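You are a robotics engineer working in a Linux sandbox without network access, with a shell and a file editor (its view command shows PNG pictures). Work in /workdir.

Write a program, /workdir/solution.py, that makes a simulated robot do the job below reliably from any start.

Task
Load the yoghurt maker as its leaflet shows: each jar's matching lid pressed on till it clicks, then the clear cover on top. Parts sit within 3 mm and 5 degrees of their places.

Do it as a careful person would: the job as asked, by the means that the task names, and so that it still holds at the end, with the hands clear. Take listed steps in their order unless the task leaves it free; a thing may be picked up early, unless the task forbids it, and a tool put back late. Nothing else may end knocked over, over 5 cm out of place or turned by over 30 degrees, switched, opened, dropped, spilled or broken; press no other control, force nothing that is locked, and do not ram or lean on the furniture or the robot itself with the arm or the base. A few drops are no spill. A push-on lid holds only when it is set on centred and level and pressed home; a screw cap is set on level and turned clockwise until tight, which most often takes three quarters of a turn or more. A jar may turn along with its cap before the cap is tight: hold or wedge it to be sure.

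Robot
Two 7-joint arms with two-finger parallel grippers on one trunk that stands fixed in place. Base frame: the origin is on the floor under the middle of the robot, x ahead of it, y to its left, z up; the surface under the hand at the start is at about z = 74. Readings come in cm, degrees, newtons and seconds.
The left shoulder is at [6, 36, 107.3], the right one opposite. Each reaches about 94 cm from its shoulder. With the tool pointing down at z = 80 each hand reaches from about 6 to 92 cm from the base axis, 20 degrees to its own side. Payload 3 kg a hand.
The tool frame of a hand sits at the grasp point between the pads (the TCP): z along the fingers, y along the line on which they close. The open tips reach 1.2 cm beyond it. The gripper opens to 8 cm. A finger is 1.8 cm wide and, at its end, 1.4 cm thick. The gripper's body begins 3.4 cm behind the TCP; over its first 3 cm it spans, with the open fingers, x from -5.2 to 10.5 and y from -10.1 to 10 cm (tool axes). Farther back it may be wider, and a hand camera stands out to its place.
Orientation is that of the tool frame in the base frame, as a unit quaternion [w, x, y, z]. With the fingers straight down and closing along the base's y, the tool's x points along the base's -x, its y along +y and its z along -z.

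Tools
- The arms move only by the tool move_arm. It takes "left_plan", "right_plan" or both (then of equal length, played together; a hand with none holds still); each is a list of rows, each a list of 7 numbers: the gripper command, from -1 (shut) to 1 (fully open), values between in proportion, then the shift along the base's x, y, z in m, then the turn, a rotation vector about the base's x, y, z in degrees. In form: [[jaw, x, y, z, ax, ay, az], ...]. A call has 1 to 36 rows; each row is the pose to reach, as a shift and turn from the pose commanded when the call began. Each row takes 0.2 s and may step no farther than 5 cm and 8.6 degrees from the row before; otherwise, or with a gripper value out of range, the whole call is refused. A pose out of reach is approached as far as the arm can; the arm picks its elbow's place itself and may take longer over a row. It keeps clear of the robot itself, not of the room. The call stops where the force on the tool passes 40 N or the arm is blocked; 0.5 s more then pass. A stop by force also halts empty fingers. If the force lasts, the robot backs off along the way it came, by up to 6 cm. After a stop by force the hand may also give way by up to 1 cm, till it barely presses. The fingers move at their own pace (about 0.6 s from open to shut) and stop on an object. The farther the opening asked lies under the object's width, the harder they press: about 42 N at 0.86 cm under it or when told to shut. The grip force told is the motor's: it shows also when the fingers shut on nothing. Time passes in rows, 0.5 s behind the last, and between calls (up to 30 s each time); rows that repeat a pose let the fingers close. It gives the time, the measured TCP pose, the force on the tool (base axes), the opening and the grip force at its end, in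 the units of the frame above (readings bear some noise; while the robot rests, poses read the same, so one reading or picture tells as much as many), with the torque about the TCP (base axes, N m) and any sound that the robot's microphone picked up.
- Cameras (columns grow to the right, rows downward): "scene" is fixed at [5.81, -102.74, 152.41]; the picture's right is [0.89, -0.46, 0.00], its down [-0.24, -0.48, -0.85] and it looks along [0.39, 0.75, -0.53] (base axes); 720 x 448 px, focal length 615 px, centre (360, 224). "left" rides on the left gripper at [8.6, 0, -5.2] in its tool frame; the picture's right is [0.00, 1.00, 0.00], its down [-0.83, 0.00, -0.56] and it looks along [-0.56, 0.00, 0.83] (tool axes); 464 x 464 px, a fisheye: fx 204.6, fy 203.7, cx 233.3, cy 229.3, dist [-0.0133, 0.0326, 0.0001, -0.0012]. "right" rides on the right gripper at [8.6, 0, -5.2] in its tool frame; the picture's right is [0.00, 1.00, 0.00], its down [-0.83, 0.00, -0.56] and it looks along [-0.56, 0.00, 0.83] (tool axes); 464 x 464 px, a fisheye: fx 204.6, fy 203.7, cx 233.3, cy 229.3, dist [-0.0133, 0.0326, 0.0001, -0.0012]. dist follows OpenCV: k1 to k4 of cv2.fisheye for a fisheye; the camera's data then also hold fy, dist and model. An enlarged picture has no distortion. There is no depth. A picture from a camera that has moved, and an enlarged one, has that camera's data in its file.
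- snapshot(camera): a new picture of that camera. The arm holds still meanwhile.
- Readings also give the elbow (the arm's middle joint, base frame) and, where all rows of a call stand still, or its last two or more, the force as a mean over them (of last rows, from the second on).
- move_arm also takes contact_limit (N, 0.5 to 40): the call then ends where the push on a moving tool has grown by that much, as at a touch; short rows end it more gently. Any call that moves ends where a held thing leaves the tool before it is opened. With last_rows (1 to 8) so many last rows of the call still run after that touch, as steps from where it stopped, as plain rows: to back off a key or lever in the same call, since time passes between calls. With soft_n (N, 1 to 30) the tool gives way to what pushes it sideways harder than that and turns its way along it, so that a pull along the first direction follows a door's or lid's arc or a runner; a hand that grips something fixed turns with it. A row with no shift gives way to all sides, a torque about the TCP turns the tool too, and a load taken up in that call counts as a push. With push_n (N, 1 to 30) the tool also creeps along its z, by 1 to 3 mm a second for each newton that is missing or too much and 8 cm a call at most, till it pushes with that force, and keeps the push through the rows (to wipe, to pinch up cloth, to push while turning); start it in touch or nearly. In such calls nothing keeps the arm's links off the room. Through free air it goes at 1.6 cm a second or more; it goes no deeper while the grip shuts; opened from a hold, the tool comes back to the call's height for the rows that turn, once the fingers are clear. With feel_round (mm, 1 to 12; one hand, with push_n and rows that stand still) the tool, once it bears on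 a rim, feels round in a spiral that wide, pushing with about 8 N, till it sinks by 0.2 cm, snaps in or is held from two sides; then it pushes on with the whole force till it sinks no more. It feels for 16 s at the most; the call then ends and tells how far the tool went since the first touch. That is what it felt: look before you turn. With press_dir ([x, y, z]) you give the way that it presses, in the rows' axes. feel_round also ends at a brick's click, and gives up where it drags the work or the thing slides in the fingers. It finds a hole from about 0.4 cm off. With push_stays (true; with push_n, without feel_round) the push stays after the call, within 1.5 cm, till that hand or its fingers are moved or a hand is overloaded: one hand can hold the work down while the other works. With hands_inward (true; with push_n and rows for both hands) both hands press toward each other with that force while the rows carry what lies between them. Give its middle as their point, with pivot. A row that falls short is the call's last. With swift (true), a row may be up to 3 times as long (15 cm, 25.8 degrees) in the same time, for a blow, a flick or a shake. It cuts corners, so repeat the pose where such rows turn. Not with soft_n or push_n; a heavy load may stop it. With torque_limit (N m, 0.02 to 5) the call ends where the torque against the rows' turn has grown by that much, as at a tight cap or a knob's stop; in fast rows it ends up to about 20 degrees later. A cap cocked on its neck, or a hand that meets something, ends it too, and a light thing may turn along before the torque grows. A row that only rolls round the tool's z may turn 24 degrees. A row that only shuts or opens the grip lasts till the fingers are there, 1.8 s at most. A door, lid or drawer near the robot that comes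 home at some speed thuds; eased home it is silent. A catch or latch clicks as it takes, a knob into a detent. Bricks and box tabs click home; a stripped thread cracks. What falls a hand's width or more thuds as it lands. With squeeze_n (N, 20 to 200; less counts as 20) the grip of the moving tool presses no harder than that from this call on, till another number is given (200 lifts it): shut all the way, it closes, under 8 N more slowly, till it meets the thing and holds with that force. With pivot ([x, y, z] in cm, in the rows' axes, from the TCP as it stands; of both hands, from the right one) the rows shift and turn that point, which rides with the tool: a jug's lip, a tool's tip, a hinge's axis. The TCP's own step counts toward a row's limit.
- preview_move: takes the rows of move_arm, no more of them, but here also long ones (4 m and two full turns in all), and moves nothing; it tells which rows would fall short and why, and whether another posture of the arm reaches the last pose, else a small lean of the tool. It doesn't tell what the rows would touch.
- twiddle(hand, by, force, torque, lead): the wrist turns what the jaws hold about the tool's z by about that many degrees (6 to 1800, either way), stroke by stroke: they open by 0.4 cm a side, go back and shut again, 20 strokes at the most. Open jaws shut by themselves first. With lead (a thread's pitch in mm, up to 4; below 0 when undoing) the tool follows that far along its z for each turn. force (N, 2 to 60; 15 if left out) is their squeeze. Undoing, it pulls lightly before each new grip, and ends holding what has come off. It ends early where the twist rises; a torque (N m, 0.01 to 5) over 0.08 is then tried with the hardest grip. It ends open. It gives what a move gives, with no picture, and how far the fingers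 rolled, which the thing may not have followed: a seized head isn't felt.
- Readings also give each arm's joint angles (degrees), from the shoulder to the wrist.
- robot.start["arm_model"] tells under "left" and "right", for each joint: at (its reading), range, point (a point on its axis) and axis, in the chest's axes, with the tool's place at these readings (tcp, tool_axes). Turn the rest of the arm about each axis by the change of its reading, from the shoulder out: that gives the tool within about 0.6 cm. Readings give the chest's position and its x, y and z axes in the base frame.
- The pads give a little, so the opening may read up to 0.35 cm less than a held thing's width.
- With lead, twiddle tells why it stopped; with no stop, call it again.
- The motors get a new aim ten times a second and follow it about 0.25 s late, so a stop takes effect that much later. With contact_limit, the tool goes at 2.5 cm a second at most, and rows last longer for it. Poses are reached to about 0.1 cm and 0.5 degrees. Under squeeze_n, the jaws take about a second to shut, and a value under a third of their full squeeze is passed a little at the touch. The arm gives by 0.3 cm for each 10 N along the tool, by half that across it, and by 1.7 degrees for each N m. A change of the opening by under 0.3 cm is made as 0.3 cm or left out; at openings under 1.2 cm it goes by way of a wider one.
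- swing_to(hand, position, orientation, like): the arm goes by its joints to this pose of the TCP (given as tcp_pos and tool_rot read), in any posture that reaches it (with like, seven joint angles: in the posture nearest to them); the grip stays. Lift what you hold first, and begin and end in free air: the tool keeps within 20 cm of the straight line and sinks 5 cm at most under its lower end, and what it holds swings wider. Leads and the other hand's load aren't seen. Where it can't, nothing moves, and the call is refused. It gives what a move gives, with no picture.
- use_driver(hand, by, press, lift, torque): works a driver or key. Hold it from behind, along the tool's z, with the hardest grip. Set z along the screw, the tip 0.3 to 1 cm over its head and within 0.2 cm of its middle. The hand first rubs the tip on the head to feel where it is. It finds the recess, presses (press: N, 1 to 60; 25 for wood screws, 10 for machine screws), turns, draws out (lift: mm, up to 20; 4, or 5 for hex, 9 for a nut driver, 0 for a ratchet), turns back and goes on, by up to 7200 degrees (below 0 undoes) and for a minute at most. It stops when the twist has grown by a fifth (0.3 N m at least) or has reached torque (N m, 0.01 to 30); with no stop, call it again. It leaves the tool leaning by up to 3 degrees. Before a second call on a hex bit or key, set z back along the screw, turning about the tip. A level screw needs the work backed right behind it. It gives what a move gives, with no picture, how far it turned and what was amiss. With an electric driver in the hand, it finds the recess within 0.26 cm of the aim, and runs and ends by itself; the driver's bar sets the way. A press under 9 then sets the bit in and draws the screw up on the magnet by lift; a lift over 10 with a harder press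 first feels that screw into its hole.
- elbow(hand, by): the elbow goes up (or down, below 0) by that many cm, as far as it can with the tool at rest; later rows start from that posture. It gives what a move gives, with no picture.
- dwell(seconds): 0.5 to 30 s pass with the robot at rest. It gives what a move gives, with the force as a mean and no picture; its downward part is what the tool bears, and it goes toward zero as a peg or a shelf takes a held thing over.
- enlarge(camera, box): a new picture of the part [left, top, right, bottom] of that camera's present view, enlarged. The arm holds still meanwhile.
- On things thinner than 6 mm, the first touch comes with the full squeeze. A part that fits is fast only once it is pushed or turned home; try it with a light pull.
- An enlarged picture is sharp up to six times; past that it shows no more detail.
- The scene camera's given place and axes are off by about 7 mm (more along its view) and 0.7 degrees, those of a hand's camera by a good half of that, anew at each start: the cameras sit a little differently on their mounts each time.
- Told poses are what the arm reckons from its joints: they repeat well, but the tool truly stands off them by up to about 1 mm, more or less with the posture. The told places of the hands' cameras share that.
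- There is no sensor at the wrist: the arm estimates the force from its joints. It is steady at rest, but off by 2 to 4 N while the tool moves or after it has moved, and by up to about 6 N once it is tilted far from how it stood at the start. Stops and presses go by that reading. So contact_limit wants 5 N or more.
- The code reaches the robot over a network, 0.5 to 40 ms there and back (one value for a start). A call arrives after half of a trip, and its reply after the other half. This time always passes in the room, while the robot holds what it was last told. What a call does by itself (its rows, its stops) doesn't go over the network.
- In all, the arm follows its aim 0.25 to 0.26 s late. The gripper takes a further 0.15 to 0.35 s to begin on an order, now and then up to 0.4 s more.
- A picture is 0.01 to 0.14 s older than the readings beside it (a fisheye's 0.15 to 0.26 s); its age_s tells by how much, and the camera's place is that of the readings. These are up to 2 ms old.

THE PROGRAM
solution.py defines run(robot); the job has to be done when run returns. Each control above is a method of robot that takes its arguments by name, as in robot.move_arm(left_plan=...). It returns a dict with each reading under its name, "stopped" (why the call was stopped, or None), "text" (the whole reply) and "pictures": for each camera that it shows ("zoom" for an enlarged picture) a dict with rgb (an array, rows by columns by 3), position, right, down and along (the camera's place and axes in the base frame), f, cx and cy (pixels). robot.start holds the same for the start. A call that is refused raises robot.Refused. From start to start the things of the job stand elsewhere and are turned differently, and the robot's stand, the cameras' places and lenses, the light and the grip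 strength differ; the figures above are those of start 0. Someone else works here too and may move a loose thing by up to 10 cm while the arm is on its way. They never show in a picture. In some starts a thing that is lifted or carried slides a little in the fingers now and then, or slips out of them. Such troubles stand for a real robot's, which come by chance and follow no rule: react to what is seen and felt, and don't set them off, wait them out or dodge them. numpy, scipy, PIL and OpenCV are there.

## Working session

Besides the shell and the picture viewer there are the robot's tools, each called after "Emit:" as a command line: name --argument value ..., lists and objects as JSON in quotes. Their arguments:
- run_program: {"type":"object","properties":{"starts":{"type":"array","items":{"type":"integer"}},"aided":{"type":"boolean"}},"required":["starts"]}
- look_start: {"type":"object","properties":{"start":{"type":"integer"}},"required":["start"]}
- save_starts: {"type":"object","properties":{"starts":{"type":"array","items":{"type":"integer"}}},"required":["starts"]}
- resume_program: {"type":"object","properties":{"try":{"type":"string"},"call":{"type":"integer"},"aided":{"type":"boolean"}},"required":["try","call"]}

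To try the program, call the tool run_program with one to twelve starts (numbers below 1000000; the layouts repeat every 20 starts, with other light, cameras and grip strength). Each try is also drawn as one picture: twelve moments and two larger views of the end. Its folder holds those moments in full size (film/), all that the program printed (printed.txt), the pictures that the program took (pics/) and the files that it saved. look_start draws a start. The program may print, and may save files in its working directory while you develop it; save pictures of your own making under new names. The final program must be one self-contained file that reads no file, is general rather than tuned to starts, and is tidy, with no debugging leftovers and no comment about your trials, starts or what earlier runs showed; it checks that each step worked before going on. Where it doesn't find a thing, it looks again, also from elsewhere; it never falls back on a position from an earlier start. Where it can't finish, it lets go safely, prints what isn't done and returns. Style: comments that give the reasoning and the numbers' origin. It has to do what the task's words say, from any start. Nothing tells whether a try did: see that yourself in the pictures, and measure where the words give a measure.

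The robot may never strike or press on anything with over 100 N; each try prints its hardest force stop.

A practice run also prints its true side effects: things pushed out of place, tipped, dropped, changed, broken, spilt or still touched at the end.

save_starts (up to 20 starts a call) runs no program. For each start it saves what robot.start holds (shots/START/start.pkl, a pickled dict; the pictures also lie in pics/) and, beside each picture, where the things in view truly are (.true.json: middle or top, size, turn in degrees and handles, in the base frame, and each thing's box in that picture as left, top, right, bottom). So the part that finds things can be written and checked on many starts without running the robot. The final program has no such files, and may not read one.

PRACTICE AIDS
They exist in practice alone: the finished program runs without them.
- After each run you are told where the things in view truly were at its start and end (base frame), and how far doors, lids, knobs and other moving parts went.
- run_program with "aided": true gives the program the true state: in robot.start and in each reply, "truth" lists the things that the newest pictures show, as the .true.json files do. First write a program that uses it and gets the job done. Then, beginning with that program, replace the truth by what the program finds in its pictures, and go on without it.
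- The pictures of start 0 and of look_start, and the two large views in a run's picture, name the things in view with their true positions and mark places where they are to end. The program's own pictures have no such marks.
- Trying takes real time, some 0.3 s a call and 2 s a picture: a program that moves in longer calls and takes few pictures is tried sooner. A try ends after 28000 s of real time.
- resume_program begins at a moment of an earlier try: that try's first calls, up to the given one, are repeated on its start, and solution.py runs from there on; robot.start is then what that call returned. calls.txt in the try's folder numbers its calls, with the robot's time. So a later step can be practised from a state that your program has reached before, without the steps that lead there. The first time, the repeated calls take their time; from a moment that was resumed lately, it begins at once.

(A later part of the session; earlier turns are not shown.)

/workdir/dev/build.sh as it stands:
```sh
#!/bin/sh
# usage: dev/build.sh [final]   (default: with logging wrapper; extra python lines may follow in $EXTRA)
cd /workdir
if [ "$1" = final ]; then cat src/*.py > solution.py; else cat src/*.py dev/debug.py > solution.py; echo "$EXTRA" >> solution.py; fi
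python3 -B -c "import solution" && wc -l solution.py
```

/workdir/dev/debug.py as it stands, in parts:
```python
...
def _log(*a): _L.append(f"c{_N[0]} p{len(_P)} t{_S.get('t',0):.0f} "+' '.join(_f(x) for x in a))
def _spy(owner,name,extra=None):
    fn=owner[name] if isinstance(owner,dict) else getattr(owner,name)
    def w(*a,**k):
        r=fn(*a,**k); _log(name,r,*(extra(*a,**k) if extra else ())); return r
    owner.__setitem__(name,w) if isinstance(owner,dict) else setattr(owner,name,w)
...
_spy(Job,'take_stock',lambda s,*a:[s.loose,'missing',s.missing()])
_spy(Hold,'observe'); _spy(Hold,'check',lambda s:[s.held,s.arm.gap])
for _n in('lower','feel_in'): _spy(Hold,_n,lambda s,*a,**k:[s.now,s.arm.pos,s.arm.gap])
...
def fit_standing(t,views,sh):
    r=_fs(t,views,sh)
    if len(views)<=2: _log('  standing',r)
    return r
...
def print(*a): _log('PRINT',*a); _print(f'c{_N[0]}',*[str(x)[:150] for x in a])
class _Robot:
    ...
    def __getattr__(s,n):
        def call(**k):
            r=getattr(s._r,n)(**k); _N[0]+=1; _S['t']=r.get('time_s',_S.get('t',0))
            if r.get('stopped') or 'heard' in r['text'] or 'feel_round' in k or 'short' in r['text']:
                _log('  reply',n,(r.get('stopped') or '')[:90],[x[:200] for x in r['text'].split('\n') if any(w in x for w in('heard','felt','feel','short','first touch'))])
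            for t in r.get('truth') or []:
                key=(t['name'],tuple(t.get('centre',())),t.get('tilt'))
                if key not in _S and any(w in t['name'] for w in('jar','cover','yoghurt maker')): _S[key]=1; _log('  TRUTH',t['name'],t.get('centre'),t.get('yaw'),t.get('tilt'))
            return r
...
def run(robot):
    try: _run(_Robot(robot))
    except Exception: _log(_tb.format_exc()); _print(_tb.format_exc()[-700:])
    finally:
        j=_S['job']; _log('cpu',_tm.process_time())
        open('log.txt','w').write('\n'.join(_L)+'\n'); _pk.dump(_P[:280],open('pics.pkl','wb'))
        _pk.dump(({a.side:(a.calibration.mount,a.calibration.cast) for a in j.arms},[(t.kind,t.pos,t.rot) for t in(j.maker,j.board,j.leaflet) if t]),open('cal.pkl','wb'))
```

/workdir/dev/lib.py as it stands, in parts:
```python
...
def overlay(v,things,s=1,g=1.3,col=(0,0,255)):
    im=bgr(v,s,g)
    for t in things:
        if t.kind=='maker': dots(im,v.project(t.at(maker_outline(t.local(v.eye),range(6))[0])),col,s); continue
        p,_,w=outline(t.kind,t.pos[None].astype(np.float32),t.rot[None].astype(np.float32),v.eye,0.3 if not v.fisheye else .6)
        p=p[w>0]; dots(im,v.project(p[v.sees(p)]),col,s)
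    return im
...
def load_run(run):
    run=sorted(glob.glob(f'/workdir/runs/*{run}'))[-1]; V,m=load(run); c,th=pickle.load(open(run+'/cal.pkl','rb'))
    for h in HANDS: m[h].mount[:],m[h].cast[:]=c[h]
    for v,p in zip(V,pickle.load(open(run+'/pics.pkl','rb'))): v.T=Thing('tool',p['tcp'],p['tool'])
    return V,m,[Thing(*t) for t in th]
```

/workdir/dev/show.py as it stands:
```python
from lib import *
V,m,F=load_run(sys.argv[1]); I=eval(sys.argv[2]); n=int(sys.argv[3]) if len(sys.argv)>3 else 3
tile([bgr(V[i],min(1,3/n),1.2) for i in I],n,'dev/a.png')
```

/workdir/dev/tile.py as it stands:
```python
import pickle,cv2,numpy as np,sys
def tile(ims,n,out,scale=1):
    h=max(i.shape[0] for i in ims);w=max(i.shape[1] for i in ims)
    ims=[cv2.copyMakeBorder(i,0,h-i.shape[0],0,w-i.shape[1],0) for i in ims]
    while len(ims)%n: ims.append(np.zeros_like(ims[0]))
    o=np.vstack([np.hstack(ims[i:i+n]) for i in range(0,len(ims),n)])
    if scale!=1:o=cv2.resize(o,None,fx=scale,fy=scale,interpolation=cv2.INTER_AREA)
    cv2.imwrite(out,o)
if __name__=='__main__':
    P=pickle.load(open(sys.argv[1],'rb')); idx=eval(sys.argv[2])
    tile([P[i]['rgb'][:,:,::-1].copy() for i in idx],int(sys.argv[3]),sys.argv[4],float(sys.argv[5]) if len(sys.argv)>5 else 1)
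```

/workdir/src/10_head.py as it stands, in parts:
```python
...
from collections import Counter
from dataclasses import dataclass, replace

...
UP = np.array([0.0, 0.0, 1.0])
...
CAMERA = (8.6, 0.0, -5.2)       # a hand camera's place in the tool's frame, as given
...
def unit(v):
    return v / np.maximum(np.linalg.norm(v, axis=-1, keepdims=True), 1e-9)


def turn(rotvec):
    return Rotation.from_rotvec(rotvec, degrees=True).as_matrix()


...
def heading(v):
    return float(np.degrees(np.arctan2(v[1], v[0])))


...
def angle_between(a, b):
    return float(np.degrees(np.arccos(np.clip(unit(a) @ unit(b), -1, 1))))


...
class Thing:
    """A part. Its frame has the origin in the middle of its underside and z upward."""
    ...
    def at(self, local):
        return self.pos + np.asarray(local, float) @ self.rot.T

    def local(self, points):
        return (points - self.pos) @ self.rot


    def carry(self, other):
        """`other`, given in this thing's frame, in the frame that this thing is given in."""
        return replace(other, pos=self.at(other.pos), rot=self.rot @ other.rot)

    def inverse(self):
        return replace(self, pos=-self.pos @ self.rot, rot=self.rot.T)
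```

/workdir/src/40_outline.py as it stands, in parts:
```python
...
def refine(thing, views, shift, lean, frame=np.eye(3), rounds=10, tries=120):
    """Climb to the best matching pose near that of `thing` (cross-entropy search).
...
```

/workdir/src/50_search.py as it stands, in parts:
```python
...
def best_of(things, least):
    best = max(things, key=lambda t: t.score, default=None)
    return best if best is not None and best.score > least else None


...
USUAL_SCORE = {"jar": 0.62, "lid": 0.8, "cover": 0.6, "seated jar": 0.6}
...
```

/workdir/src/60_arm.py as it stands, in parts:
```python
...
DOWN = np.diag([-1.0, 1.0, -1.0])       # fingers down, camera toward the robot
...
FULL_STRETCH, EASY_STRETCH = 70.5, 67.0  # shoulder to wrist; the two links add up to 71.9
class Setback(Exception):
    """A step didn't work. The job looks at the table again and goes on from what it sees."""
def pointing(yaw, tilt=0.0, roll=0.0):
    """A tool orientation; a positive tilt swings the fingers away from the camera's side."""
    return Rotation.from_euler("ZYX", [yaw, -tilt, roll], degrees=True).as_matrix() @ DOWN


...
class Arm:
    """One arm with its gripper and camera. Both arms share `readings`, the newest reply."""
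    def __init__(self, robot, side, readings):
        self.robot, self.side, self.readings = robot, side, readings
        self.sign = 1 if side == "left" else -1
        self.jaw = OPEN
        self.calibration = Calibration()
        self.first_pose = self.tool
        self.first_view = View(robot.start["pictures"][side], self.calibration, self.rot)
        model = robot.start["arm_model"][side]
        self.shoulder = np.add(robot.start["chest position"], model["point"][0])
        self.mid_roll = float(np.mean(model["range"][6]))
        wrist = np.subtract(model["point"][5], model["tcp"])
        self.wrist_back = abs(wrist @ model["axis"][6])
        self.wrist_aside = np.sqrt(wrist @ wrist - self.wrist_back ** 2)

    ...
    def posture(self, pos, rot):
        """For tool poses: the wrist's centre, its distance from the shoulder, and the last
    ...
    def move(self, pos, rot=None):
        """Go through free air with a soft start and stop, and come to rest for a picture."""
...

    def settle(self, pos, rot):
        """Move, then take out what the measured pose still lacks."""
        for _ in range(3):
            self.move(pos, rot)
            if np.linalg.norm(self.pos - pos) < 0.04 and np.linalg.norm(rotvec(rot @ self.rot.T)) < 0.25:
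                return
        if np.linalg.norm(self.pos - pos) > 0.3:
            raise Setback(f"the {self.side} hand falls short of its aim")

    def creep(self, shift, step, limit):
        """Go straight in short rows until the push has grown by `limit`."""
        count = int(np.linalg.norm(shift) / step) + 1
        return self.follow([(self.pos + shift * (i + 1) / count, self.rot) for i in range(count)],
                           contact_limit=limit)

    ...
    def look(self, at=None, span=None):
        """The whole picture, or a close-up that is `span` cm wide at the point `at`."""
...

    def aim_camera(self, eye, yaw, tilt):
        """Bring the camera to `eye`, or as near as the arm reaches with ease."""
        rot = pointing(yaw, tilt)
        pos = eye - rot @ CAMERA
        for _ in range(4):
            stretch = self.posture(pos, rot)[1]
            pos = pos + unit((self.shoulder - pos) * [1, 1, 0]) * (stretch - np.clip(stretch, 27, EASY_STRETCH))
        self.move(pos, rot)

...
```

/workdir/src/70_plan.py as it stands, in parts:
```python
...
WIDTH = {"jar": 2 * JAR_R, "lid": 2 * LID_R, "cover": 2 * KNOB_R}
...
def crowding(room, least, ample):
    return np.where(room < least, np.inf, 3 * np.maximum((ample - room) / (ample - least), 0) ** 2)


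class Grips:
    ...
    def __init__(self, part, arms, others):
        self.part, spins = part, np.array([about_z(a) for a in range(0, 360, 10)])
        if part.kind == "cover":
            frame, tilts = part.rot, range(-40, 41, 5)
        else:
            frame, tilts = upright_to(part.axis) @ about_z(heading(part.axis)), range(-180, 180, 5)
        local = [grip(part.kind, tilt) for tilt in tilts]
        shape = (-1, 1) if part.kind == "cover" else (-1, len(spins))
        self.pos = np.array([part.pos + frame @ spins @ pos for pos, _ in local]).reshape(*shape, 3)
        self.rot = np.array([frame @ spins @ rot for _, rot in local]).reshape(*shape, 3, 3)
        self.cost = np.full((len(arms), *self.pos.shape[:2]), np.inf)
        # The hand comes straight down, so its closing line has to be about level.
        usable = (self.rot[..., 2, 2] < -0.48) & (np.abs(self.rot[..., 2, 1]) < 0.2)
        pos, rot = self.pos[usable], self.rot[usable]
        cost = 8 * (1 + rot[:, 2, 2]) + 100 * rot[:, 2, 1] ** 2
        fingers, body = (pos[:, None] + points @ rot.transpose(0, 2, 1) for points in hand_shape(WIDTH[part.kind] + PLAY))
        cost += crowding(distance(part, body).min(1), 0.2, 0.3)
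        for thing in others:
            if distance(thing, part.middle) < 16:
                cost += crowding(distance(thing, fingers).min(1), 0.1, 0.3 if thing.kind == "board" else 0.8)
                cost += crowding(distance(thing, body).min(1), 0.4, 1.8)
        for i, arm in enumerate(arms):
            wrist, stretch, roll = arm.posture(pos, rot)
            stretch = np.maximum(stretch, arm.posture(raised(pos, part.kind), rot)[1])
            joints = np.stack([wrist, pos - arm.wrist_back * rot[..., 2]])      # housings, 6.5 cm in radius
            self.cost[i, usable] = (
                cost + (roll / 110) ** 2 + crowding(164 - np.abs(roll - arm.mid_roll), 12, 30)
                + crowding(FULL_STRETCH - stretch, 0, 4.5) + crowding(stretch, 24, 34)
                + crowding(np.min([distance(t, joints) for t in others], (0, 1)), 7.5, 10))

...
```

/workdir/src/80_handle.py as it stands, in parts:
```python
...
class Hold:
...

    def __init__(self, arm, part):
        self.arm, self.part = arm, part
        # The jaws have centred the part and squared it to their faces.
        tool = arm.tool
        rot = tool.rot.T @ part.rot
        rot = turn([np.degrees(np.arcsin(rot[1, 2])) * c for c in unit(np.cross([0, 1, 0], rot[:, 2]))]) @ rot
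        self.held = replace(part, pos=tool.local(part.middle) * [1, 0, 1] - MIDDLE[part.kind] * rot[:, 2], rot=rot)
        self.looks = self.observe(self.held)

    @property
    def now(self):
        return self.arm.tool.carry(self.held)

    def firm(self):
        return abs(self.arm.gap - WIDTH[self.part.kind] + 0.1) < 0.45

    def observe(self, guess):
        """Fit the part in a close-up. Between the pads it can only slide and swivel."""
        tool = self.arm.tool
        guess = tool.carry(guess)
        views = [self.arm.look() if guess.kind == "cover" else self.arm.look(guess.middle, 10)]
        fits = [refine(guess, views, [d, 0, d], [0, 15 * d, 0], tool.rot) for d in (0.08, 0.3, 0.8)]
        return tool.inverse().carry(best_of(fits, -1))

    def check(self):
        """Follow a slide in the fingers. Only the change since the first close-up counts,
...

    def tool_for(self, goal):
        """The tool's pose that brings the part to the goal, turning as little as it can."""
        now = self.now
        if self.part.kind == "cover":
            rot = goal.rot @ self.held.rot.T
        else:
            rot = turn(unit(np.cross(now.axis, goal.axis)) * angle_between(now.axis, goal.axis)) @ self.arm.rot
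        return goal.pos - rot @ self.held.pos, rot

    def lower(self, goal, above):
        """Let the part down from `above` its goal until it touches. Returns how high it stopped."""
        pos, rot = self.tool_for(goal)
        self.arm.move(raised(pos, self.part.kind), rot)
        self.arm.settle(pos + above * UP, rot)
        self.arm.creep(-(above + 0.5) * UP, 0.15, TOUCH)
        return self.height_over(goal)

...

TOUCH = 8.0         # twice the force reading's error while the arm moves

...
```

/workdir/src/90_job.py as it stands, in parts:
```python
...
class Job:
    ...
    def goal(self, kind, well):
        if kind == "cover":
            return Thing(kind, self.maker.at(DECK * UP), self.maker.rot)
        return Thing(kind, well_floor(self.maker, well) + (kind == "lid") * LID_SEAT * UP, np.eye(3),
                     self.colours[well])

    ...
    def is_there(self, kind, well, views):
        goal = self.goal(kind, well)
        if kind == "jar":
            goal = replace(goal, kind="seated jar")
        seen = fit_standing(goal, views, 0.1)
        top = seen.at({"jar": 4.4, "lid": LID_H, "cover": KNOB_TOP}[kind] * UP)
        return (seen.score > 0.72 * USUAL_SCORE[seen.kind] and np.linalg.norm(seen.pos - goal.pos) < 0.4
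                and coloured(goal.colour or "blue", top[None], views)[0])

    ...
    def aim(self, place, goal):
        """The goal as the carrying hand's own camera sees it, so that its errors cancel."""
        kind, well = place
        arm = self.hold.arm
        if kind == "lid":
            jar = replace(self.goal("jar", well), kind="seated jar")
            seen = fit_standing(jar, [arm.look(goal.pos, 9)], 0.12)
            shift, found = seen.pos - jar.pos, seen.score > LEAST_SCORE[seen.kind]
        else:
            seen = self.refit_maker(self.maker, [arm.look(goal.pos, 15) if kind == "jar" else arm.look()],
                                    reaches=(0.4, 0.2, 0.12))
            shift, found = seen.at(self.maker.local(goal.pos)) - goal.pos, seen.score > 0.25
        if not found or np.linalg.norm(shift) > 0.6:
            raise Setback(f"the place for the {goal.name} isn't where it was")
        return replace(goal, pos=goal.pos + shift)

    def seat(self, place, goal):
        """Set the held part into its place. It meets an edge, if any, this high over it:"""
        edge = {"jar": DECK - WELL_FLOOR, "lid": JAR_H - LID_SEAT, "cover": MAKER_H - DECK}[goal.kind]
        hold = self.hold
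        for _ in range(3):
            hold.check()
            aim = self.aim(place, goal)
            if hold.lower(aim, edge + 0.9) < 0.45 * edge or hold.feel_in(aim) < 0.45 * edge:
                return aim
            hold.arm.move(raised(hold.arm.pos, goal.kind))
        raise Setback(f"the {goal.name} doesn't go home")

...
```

View /workdir/dev/a.png

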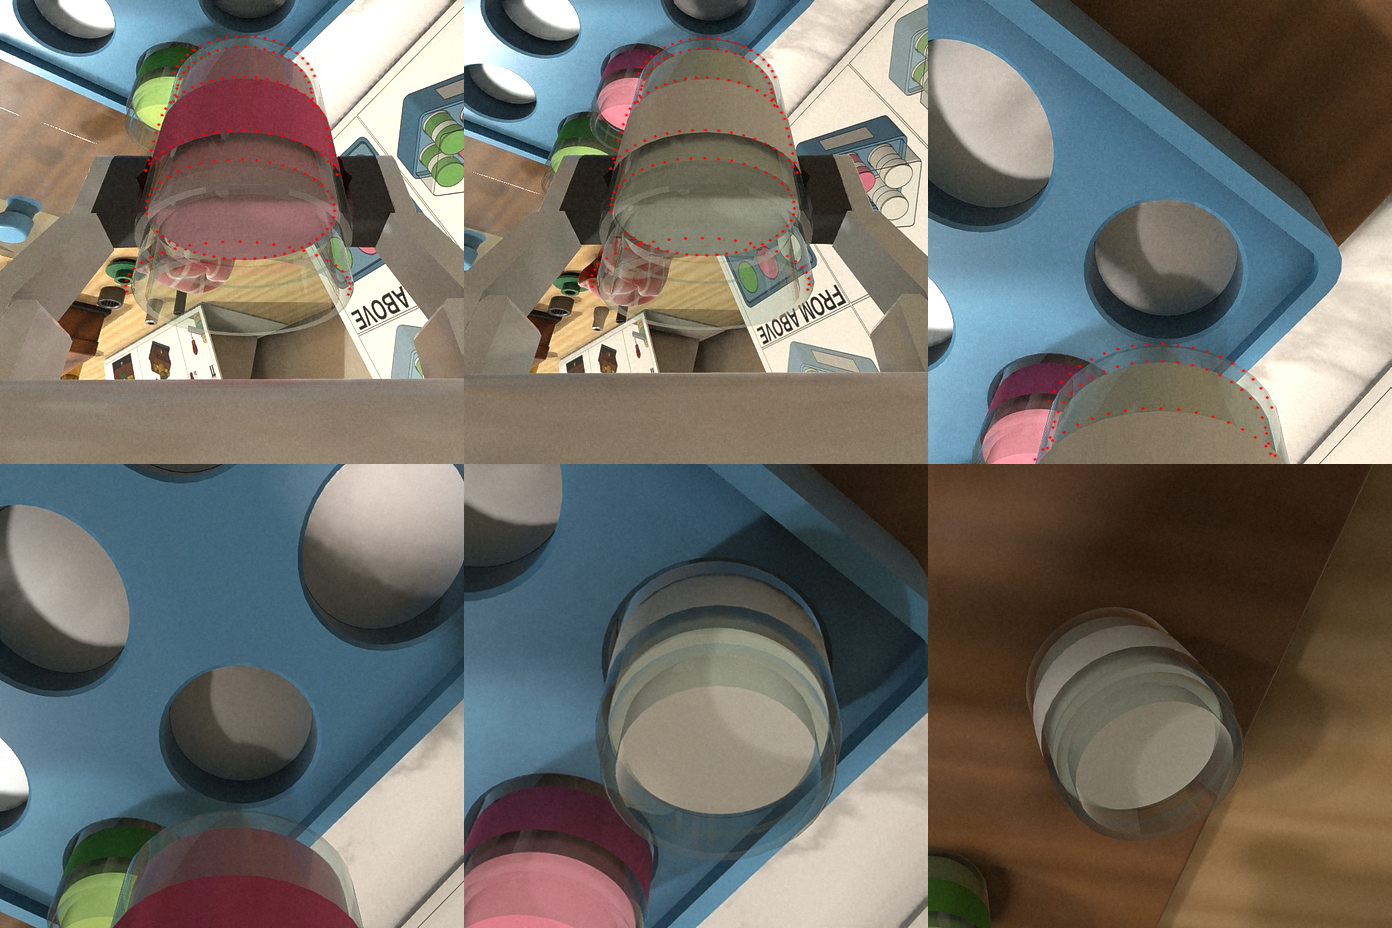

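Emit:
run_program --starts '[14]' --aided true

```text
start 14: the program ran to its end; ended at 110 s after 55 calls; force stops 0; side effects: none; picture: runs/012_start14/film.png
truly, at the start (base frame, cm): yoghurt maker middle [63.6, 8.7, 77.5], turned -86.0 degrees; white yoghurt jar middle [56.7, 40.8, 78.3], turned 20.0 degrees; white yoghurt jar middle [70.8, 29.1, 78.3], turned -115.0 degrees; pink yoghurt jar middle [45.9, 42.1, 78.3], turned -2.0 degrees; pink yoghurt jar middle [59.0, 29.8, 78.3], turned -40.0 degrees; green yoghurt jar middle [67.5, 36.5, 78.3], turned -86.0 degrees; green yoghurt jar middle [40.2, 27.0, 78.3], turned -180.0 degrees; clear cover middle [65.2, -17.4, 79.1], turned -86.0 degrees; white jar lid middle [42.3, -7.1, 75.8], turned -10.0 degrees; white jar lid middle [42.8, 19.2, 75.8], turned 142.0 degrees; pink jar lid middle [51.4, -12.7, 75.8], turned -47.0 degrees; pink jar lid middle [41.0, 8.8, 75.8], turned -81.0 degrees; green jar lid middle [46.1, -29.0, 75.8], turned -49.0 degrees; green jar lid middle [47.5, 1.7, 75.8], turned -86.0 degrees; long wooden board middle [56.6, 8.3, 74.6], turned -86.0 degrees; red napkin middle [85.1, -21.5, 76.5], its own corners [[89.2, -12.0, 74.2], [82.6, -18.8, 74.1], [84.6, -32.9, 74.1], [90.2, -17.2, 74.1]], 17% lying open
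truly, at the end (base frame, cm): yoghurt maker middle [63.6, 8.7, 77.5], turned -86.0 degrees; white yoghurt jar middle [56.7, 40.8, 78.3], turned 20.0 degrees; white yoghurt jar middle [70.8, 29.1, 78.3], turned -115.0 degrees; pink yoghurt jar middle [45.9, 42.1, 78.3], turned -2.0 degrees; pink yoghurt jar middle [59.0, 29.8, 78.3], turned -40.0 degrees; green yoghurt jar middle [67.5, 36.5, 78.3], turned -86.0 degrees; green yoghurt jar middle [40.2, 27.0, 78.3], turned -180.0 degrees; clear cover middle [65.2, -17.4, 79.1], turned -86.0 degrees; white jar lid middle [42.3, -7.1, 75.8], turned -10.0 degrees; white jar lid middle [42.8, 19.2, 75.8], turned 142.0 degrees; pink jar lid middle [51.4, -12.7, 75.8], turned -47.0 degrees; pink jar lid middle [41.0, 8.8, 75.8], turned -81.0 degrees; green jar lid middle [46.1, -29.0, 75.8], turned -49.0 degrees; green jar lid middle [47.5, 1.7, 75.8], turned -86.0 degrees; long wooden board middle [56.6, 8.3, 74.6], turned -86.0 degrees; yoghurt maker leaflet middle [91.2, 13.0, 87.3], turned -77.0 degrees
```

```bash
cd /workdir && sed 's/  */ /g' runs/012_start14/log.txt
```

```text
r [ 36. -36. 110.] err [-0.01 -0.03 0. ] elbow [-12. -39. 134.] q [ 8. -48. -7. 155. -5. 73. 5.] t3.5
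l [46. 33. 98.] err [-0.01 -0.01 0. ] elbow [ 8. 35. 140.] q [ -6. -12. 8. 144. 7. 59. 18.] t5.5
l [ 59. 41. 101.] err [0.03 0.04 0.02] elbow [ 18. 37. 138.] q [ -9. 7. 4. 116. -2. 69. -4.] t7.4
l [69. 27. 98.] err [-0.02 -0.04 -0.01] elbow [ 26. 35. 134.] q [ -2. 22. 12. 101. -9. 62. -26.] t10.0
l [ 60. 20. 101.] err [-0.02 -0.04 -0.05] elbow [ 21. 33. 136.] q [ 4. 12. 12. 109. 1. 70. 16.] t12.5
l [ 54. 11. 103.] err [-0.01 -0.03 0.03] elbow [ 11. 32. 139.] q [ 11. -5. 18. 136. -15. 32. 41.] t14.7
l [ 36. 36. 110.] err [0.02 0.08 0.01] elbow [-12. 39. 134.] q [ 6. -48. -5. 155. -4. 73. 4.] t17.8
l [60. 15. 94.] err [-0.02 -0.02 0.06] elbow [ 22. 29. 135.] q [ 23. 18. 0. 114. -9. 55. -41.] t21.6
l [65. 9. 98.] err [ 0.01 0.07 -0.08] elbow [ 26. 26. 131.] q [27. 29. -4. 89. 7. 73. 20.] t25.3
l [59. 6. 95.] err [ 0.06 -0.02 0.07] elbow [ 20. 26. 135.] q [ 41. 18. -12. 113. 5. 49. 86.] t28.6
l [ 36. 36. 110.] err [-0.09 0. -0.01] elbow [-10. 49. 132.] q [ 30. -53. -24. 155. -20. 76. 20.] t32.4
ELBOW [-11.42, 43.99, 133.7] [ 35.95 35.96 110.31] [18.2, -49.9, -15.1, 155.2, -12.1, 73.8, 11.7] t33.5
l [46. 33. 98.] err [-0.01 0.07 -0.06] elbow [ 8. 38. 140.] q [ 21. -12. -19. 143. 2. 59. 22.] t35.6
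l [ 59. 41. 101.] err [ 0.03 -0.07 0.05] elbow [ 18. 36. 138.] q [ 17. 8. -23. 116. 2. 69. -6.] t37.6
l [69. 27. 98.] err [ 0.05 -0.01 -0.02] elbow [ 25. 31. 133.] q [ 19. 22. -12. 101. 2. 61. -33.] t40.1
l [ 60. 20. 101.] err [-0.06 0.03 -0.03] elbow [ 20. 31. 136.] q [ 28. 12. -13. 109. 7. 70. 12.] t42.7
l [ 54. 11. 103.] err [ 0.01 -0.01 0.05] elbow [ 11. 33. 139.] q [ 35. -4. -6. 135. -19. 33. 43.] t45.0
l [ 36. 36. 110.] err [-0.01 -0.02 0. ] elbow [-11. 47. 133.] q [ 26. -51. -21. 155. -17. 76. 17.] t48.1
l [60. 15. 94.] err [ 0. 0.09 -0.05] elbow [ 21. 25. 134.] q [ 47. 21. -26. 113. 2. 55. -49.] t51.9
l [65. 9. 98.] err [-0.02 -0.02 -0.01] elbow [ 24. 22. 130.] q [ 48. 32. -31. 89. 20. 76. 12.] t55.6
l [59. 6. 95.] err [-0.03 -0.02 0.07] elbow [ 17. 20. 134.] q [ 72. 25. -46. 113. 22. 51. 75.] t59.0
stopped in row 13 (left hand): the arm was blocked; the commanded pose is now the measured one
l [ 39. 32. 108.] err [ 2.76 -3.79 -1.99] elbow [ -2. 58. 130.] q [ 56. -55. -41. 152. -34. 78. 44.] t62.0
ELBOW [-7.39, 43.8, 135.99] [ 38.71 32.28 108.33] [22.7, -42.3, -14.5, 154.0, -10.6, 67.4, 22.6] t63.5
l [67. 16. 91.] err [ 0.07 0.06 -0.05] elbow [ 26. 27. 131.] q [ 31. 28. -14. 106. 8. 48. -37.] t67.1
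l [67. 16. 87.] err [0. 0. 0.01] elbow [ 27. 26. 130.] q [ 30. 31. -12. 107. 10. 43. -38.] t68.4
 creep [ 0. -0.02 0.06] [-0.15 -0.31 -0.05]
 creep [0.02 0.02 0.03] [-0.15 -0.31 -0.05]
 creep [-0.01 -0.03 -0.04] [-0.15 -0.31 -0.05]
 creep [0.02 0.01 0.01] [-0.15 -0.31 -0.05]
 creep [-0.02 -0.05 -0. ] [-0.15 -0.31 -0.05]
 creep [-0.03 -0.02 -0.04] [-0.15 -0.31 -0.05]
 nudge [0.05, 0, 0] [ 0. 0.02 -0.02]
 nudge [0.05, 0, 0] [ 0.08 0.05 -0.02]
 nudge [-0.05, 0, 0] [0.01 0. 0. ]
 nudge [-0.05, 0, 0] [-0.08 -0.05 0.03]
 nudge [0, 0.05, 0] [-0.03 0.11 -0.02]
 nudge [0, -0.05, 0] [ 0.04 -0.1 0. ]
 nudge [0, 0, 0.5] [-0.04 0.01 0.55]
 nudge [0, 0, -0.5] [ 0.01 -0.01 -0.5 ]
l [60. 1. 91.] err [0.04 0.04 0.03] elbow [ 23. 22. 132.] q [ 43. 28. -11. 105. 7. 48. -21.] t89.7
l [60. 1. 87.] err [-0.05 -0.02 -0.02] elbow [ 24. 21. 130.] q [ 44. 31. -12. 106. 9. 43. -22.] t91.0
 creep [-0.03 0. -0.04] [-0.1 -0.21 0.1 ]
 creep [ 0.01 -0.02 0.03] [-0.1 -0.21 0.1 ]
 creep [ 0.01 0.01 -0. ] [-0.1 -0.21 0.1 ]
 creep [-0.03 0.03 0.02] [-0.1 -0.21 0.1 ]
 creep [0.08 0.01 0.02] [-0.1 -0.21 0.1 ]
 creep [ 0. 0.01 -0.05] [-0.1 -0.21 0.1 ]
 nudge [0.05, 0, 0] [-0.01 0. 0.01]
 nudge [0.05, 0, 0] [0.08 0.02 0. ]
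 nudge [-0.05, 0, 0] [-0.08 -0.04 0.02]
 nudge [-0.05, 0, 0] [ 0. 0. -0.01]
 nudge [0, 0.05, 0] [0. 0. 0.]
 nudge [0, -0.05, 0] [0. 0. 0.]
 nudge [0, 0, 0.5] [-0.01 0.02 0.47]
 nudge [0, 0, -0.5] [-0.01 -0.02 -0.46]
```

```bash
cd /workdir
cat > dev/v.py <<'E'
from lib import *
V,m,F=load_run('011_start14'); ims=[]
for i in(18,19,24,25,30,31):
    v=V[i]; g=v.T.carry(Thing('jar',np.array([0,0,4.21]),DOWN))
    r=best_of([refine(g,[v],d,15*d,rounds=16,tries=200) for d in(.05,.1,.2)],-1); h=v.T.inverse().carry(r)
    print(i,h.at([0,0,4.2]),h.axis*57.3,round(r.score,2))
    if i in(24,31): ims.append(overlay(v,[r],2,1.4)[:760,130:830])
tile(ims,2,'dev/a.png')
print(V[18].T.local(V[18].eye),V[18].T.local(np.array(V[18].pic['position'])))
E
python3 dev/v.py
```

```text
18 [-0.01  0.13 -0.  ] [  5.23  -0.13 -57.06] 0.65
19 [-0.07  0.1   0.02] [  5.25  -0.08 -57.06] 0.62
24 [-0.03  0.11 -0.02] [ -0.15   0.11 -57.3 ] 0.64
25 [-0.06  0.09  0.01] [ -0.02   0.01 -57.3 ] 0.67
30 [ 0.01  0.09 -0.04] [ -0.63   0.3  -57.3 ] 0.73
31 [-0.01  0.1  -0.03] [ -0.43   0.18 -57.3 ] 0.67
[ 8.63  0.41 -4.68] [ 8.67  0.07 -5.21]
```

View /workdir/dev/a.png

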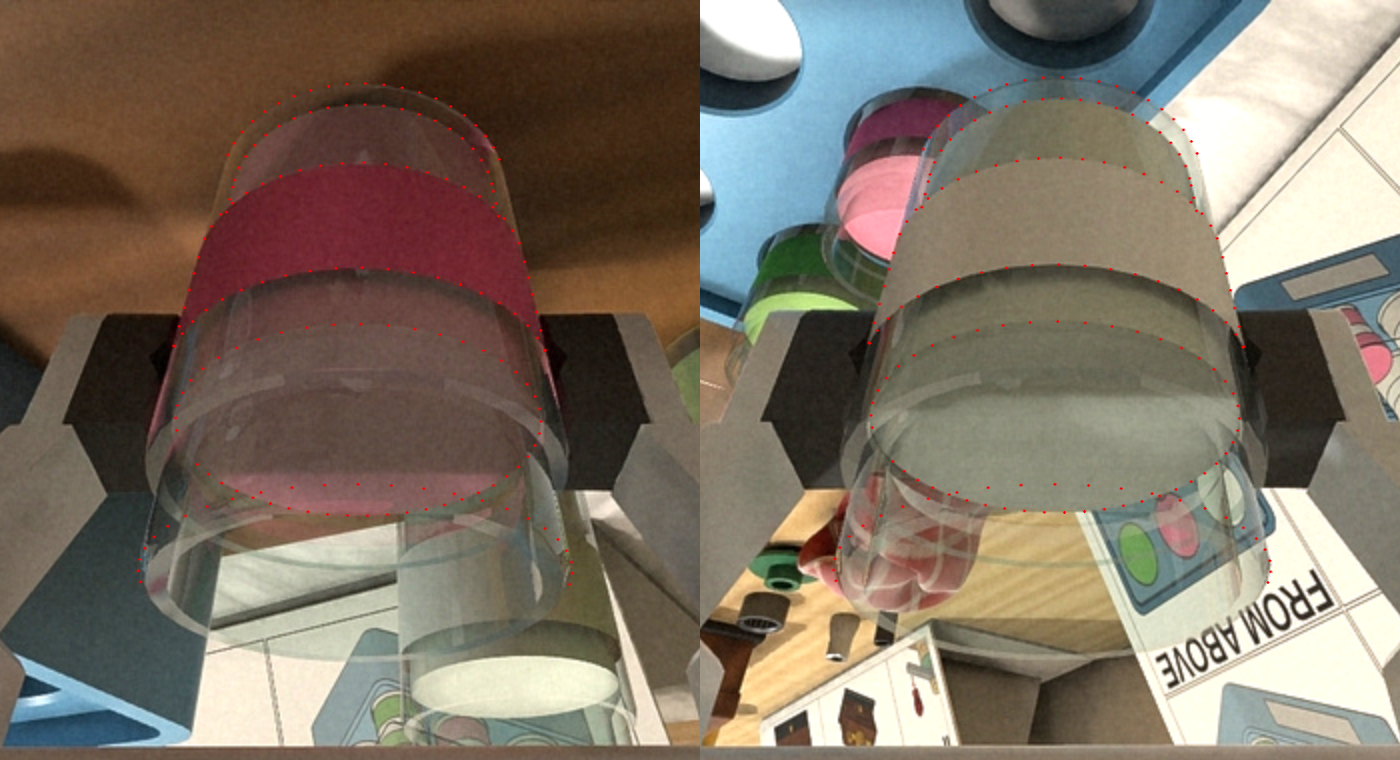

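```bash
cd /workdir && python3 - <<'E'
def sub(p,a,b):
    s=open(p).read(); assert a in s,(p,a); open(p,'w').write(s.replace(a,b))
def between(p,a,b,new):
    s=open(p).read(); i=s.index(a); j=s.index(b,i) if b else len(s); open(p,'w').write(s[:i]+new+s[j:])
open('dev/ed.py','w').write('''def sub(p,a,b):
    s=open(p).read(); assert a in s,(p,a); open(p,'w').write(s.replace(a,b))
def between(p,a,b,new):
    s=open(p).read(); i=s.index(a); j=s.index(b,i) if b else len(s); open(p,'w').write(s[:i]+new+s[j:])
''')
p='src/60_arm.py'
sub(p,'''        self.mid_roll =''','''        self.parking = self.shoulder + [42, 2 * self.sign, 8]       # with the elbow over the shoulder
        self.mid_roll =''')
between(p,'    def settle(','    def creep(','''    def settle(self, pos, rot):
        """Move, and once more if the measured place is off by more than the joints' play."""
        self.move(pos, rot)
        if np.linalg.norm(self.pos - pos) > 0.07:
            self.move(pos, rot)
        if np.linalg.norm(self.pos - pos) > 0.3:
            raise Setback(f"the {self.side} hand falls short of its aim")

''')
between(p,'    def aim_camera(',None,'''    def untwist(self):
        """Rows let the first and third joints drift against each other, which in time swings
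        the elbow far out to the side. Undo that where the hand is, in free air."""
        q = self.readings[f"{self.side}_joint angles"]
        if abs(q[2]) > 15:
            wrist, _, roll = self.posture(self.pos, self.rot)
            like = [-heading(wrist - self.shoulder), q[1], 0.0, q[3], q[4], q[5], float(roll)]
            with suppress(self.robot.Refused):
                self.readings.update(self.robot.swing_to(
                    hand=self.side, position=self.pos.tolist(), like=like,
                    orientation=self.readings[f"{self.side}_tool_rot"]))

    def aim_camera(self, eye, yaw, tilt):
        """Bring the camera to `eye`, or as near as the arm gets without stretching or folding up."""
        rot = pointing(yaw, tilt)
        pos = eye - rot @ CAMERA
        for _ in range(4):
            stretch = self.posture(pos, rot)[1]
            pos = pos + unit((self.shoulder - pos) * [1, 1, 0]) * (stretch - np.clip(stretch, 30, EASY_STRETCH))
        self.untwist()
        self.move(pos, rot)

    def park(self):
        if np.linalg.norm(self.pos - self.parking) > 2:
            self.move(self.parking, DOWN)
            self.untwist()
''')
sub('src/10_head.py','from dataclasses','from contextlib import suppress\nfrom dataclasses')
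sub('src/70_plan.py','''                + crowding(np.min(''','''                + crowding(np.linalg.norm((pos - arms[1 - i].parking)[:, :2], axis=1), 15, 24)
                + crowding(np.min(''')
p='src/80_handle.py'
between(p,'    def __init__(self, arm, part):','    def tool_for(','''    def __init__(self, arm, part):
        self.arm, self.part = arm, part
        held = arm.tool.inverse().carry(part)
        self.held = replace(held, pos=held.pos - held.middle * [0, 1, 0])       # the jaws centre it

    @property
    def now(self):
        return self.arm.tool.carry(self.held)

    def firm(self):
        return abs(self.arm.gap - WIDTH[self.part.kind] + 0.1) < 0.45

    def measure(self):
        """See how the part sits in the fingers; it may have slid or swivelled between the pads."""
        if not self.firm():
            raise Setback(f"the {self.part.name} slipped out")
        guess, tool, fits = self.now, self.arm.tool, []
        views = [self.arm.look(guess.middle, 10)] + ([self.arm.look()] if guess.kind == "cover" else [])
        for doubt in (0.1, 0.3, 0.8):
            fits.append(refine(guess, views, [doubt, 0.12, doubt], [1.5, 15 * doubt, 1.5], tool.rot, rounds=14))
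            if fits[-1].score > 0.9 * USUAL_SCORE[guess.kind]:
                break
        self.held = tool.inverse().carry(best_of(fits, -1))

''')
between(p,'        now = self.now\n','        return goal.pos - rot','''        axis, rot = self.now.axis, self.arm.rot
        if self.part.kind == "cover":
            rot = goal.rot @ self.held.rot.T
        elif angle_between(axis, goal.axis) > 1.5:      # less is within the fit's scatter
            rot = turn(unit(np.cross(axis, goal.axis)) * angle_between(axis, goal.axis)) @ rot
''')
sub(p,"self.arm.creep(-(above + 0.5) * UP, 0.15, TOUCH)","self.arm.creep(-(above + 1.0) * UP, 0.15, SEATING)")
sub(p,"TOUCH = 8.0 ","SEATING = 12.0      # enough to slide a part down a chamfer\nTOUCH = 8.0 ")
p='src/90_job.py'
s=open(p).read().replace('hold.check()','hold.measure()'); open(p,'w').write(s)
sub(p,"seen = fit_standing(goal, views, 0.1)","seen = fit_standing(goal, views, 0.2)")
sub(p,"np.linalg.norm(seen.pos - goal.pos) < 0.4","np.linalg.norm(seen.pos - goal.pos) < 0.6")
sub(p,"[arm.look(goal.pos, 9)], 0.12)","[arm.look(goal.pos, 9)], 0.2)")
sub('dev/debug.py',"_spy(Hold,'observe'); _spy(Hold,'check',lambda s:[s.held,s.arm.gap])","""_spy(Hold,'measure',lambda s:[s.held,s.now,s.arm.gap])
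_ut=Arm.untwist
def _unt(s):
    q,p=s.readings[s.side+'_joint angles'],s.pos; _ut(s)
    if abs(q[2])>15: _log('  untwist',s.side,np.round(q),np.round(s.readings[s.side+'_joint angles']),s.pos-p)
Arm.untwist=_unt""")
sub('dev/debug.py',"_S['t']=r.get('time_s',_S.get('t',0))","_S['t']=r.get('time_s',_S.get('t',0)); _S['elbow']=max(_S.get('elbow',0),r.get('left_elbow',[0,0])[1])")
sub('dev/debug.py',"_log('cpu',_tm.process_time())","_log('cpu',_tm.process_time(),'elbow',_S['elbow'])")
E
EXTRA="MAX_SETBACKS=2" dev/build.sh
```

```text
1465 solution.py
```

Emit:
run_program --starts '[14]' --aided true

```text
start 14: the program ran to its end; ended at 565 s after 323 calls; force stops 0; side effects: none; picture: runs/013_start14/film.png
truly, at the start (base frame, cm): yoghurt maker middle [63.6, 8.7, 77.5], turned -86.0 degrees; white yoghurt jar middle [56.7, 40.8, 78.3], turned 20.0 degrees; white yoghurt jar middle [70.8, 29.1, 78.3], turned -115.0 degrees; pink yoghurt jar middle [45.9, 42.1, 78.3], turned -2.0 degrees; pink yoghurt jar middle [59.0, 29.8, 78.3], turned -40.0 degrees; green yoghurt jar middle [67.5, 36.5, 78.3], turned -86.0 degrees; green yoghurt jar middle [40.2, 27.0, 78.3], turned -180.0 degrees; clear cover middle [65.2, -17.4, 79.1], turned -86.0 degrees; white jar lid middle [42.3, -7.1, 75.8], turned -10.0 degrees; white jar lid middle [42.8, 19.2, 75.8], turned 142.0 degrees; pink jar lid middle [51.4, -12.7, 75.8], turned -47.0 degrees; pink jar lid middle [41.0, 8.8, 75.8], turned -81.0 degrees; green jar lid middle [46.1, -29.0, 75.8], turned -49.0 degrees; green jar lid middle [47.5, 1.7, 75.8], turned -86.0 degrees; long wooden board middle [56.6, 8.3, 74.6], turned -86.0 degrees; red napkin middle [85.1, -21.5, 76.5],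 its own corners [[89.2, -12.0, 74.2], [82.6, -18.8, 74.1], [84.6, -32.9, 74.1], [90.2, -17.2, 74.1]], 17% lying open
truly, at the end (base frame, cm): yoghurt maker middle [63.6, 8.7, 77.5], turned -86.0 degrees; white yoghurt jar middle [66.9, 16.5, 80.5], turned -29.0 degrees; white yoghurt jar middle [59.3, 16.0, 80.5], turned -164.0 degrees; pink yoghurt jar middle [59.8, 8.6, 80.5], turned -51.0 degrees; pink yoghurt jar middle [67.4, 9.0, 80.5], turned -71.0 degrees; green yoghurt jar middle [67.9, 1.5, 80.5], turned -116.0 degrees; green yoghurt jar middle [60.3, 1.0, 80.5], turned -169.0 degrees; clear cover middle [65.3, -17.4, 79.1], turned -86.0 degrees; white jar lid middle [66.9, 16.5, 83.3], turned 0.0 degrees; white jar lid middle [42.8, 19.2, 75.8], turned 142.0 degrees; pink jar lid middle [51.4, -12.7, 75.8], turned -47.0 degrees; pink jar lid middle [67.4, 9.0, 83.2], turned -82.0 degrees; green jar lid middle [46.1, -29.0, 75.8], turned -49.0 degrees; green jar lid middle [67.9, 1.5, 83.2], turned -76.0 degrees
c93 Looking again: the fingers missed the white jar
c284 Looking again: the white lid isn't seen in its place
c323 Not done: the green lid isn't in its place; the pink lid isn't in its place; the white lid isn't in its place; the cover isn't in its place; a white l
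```

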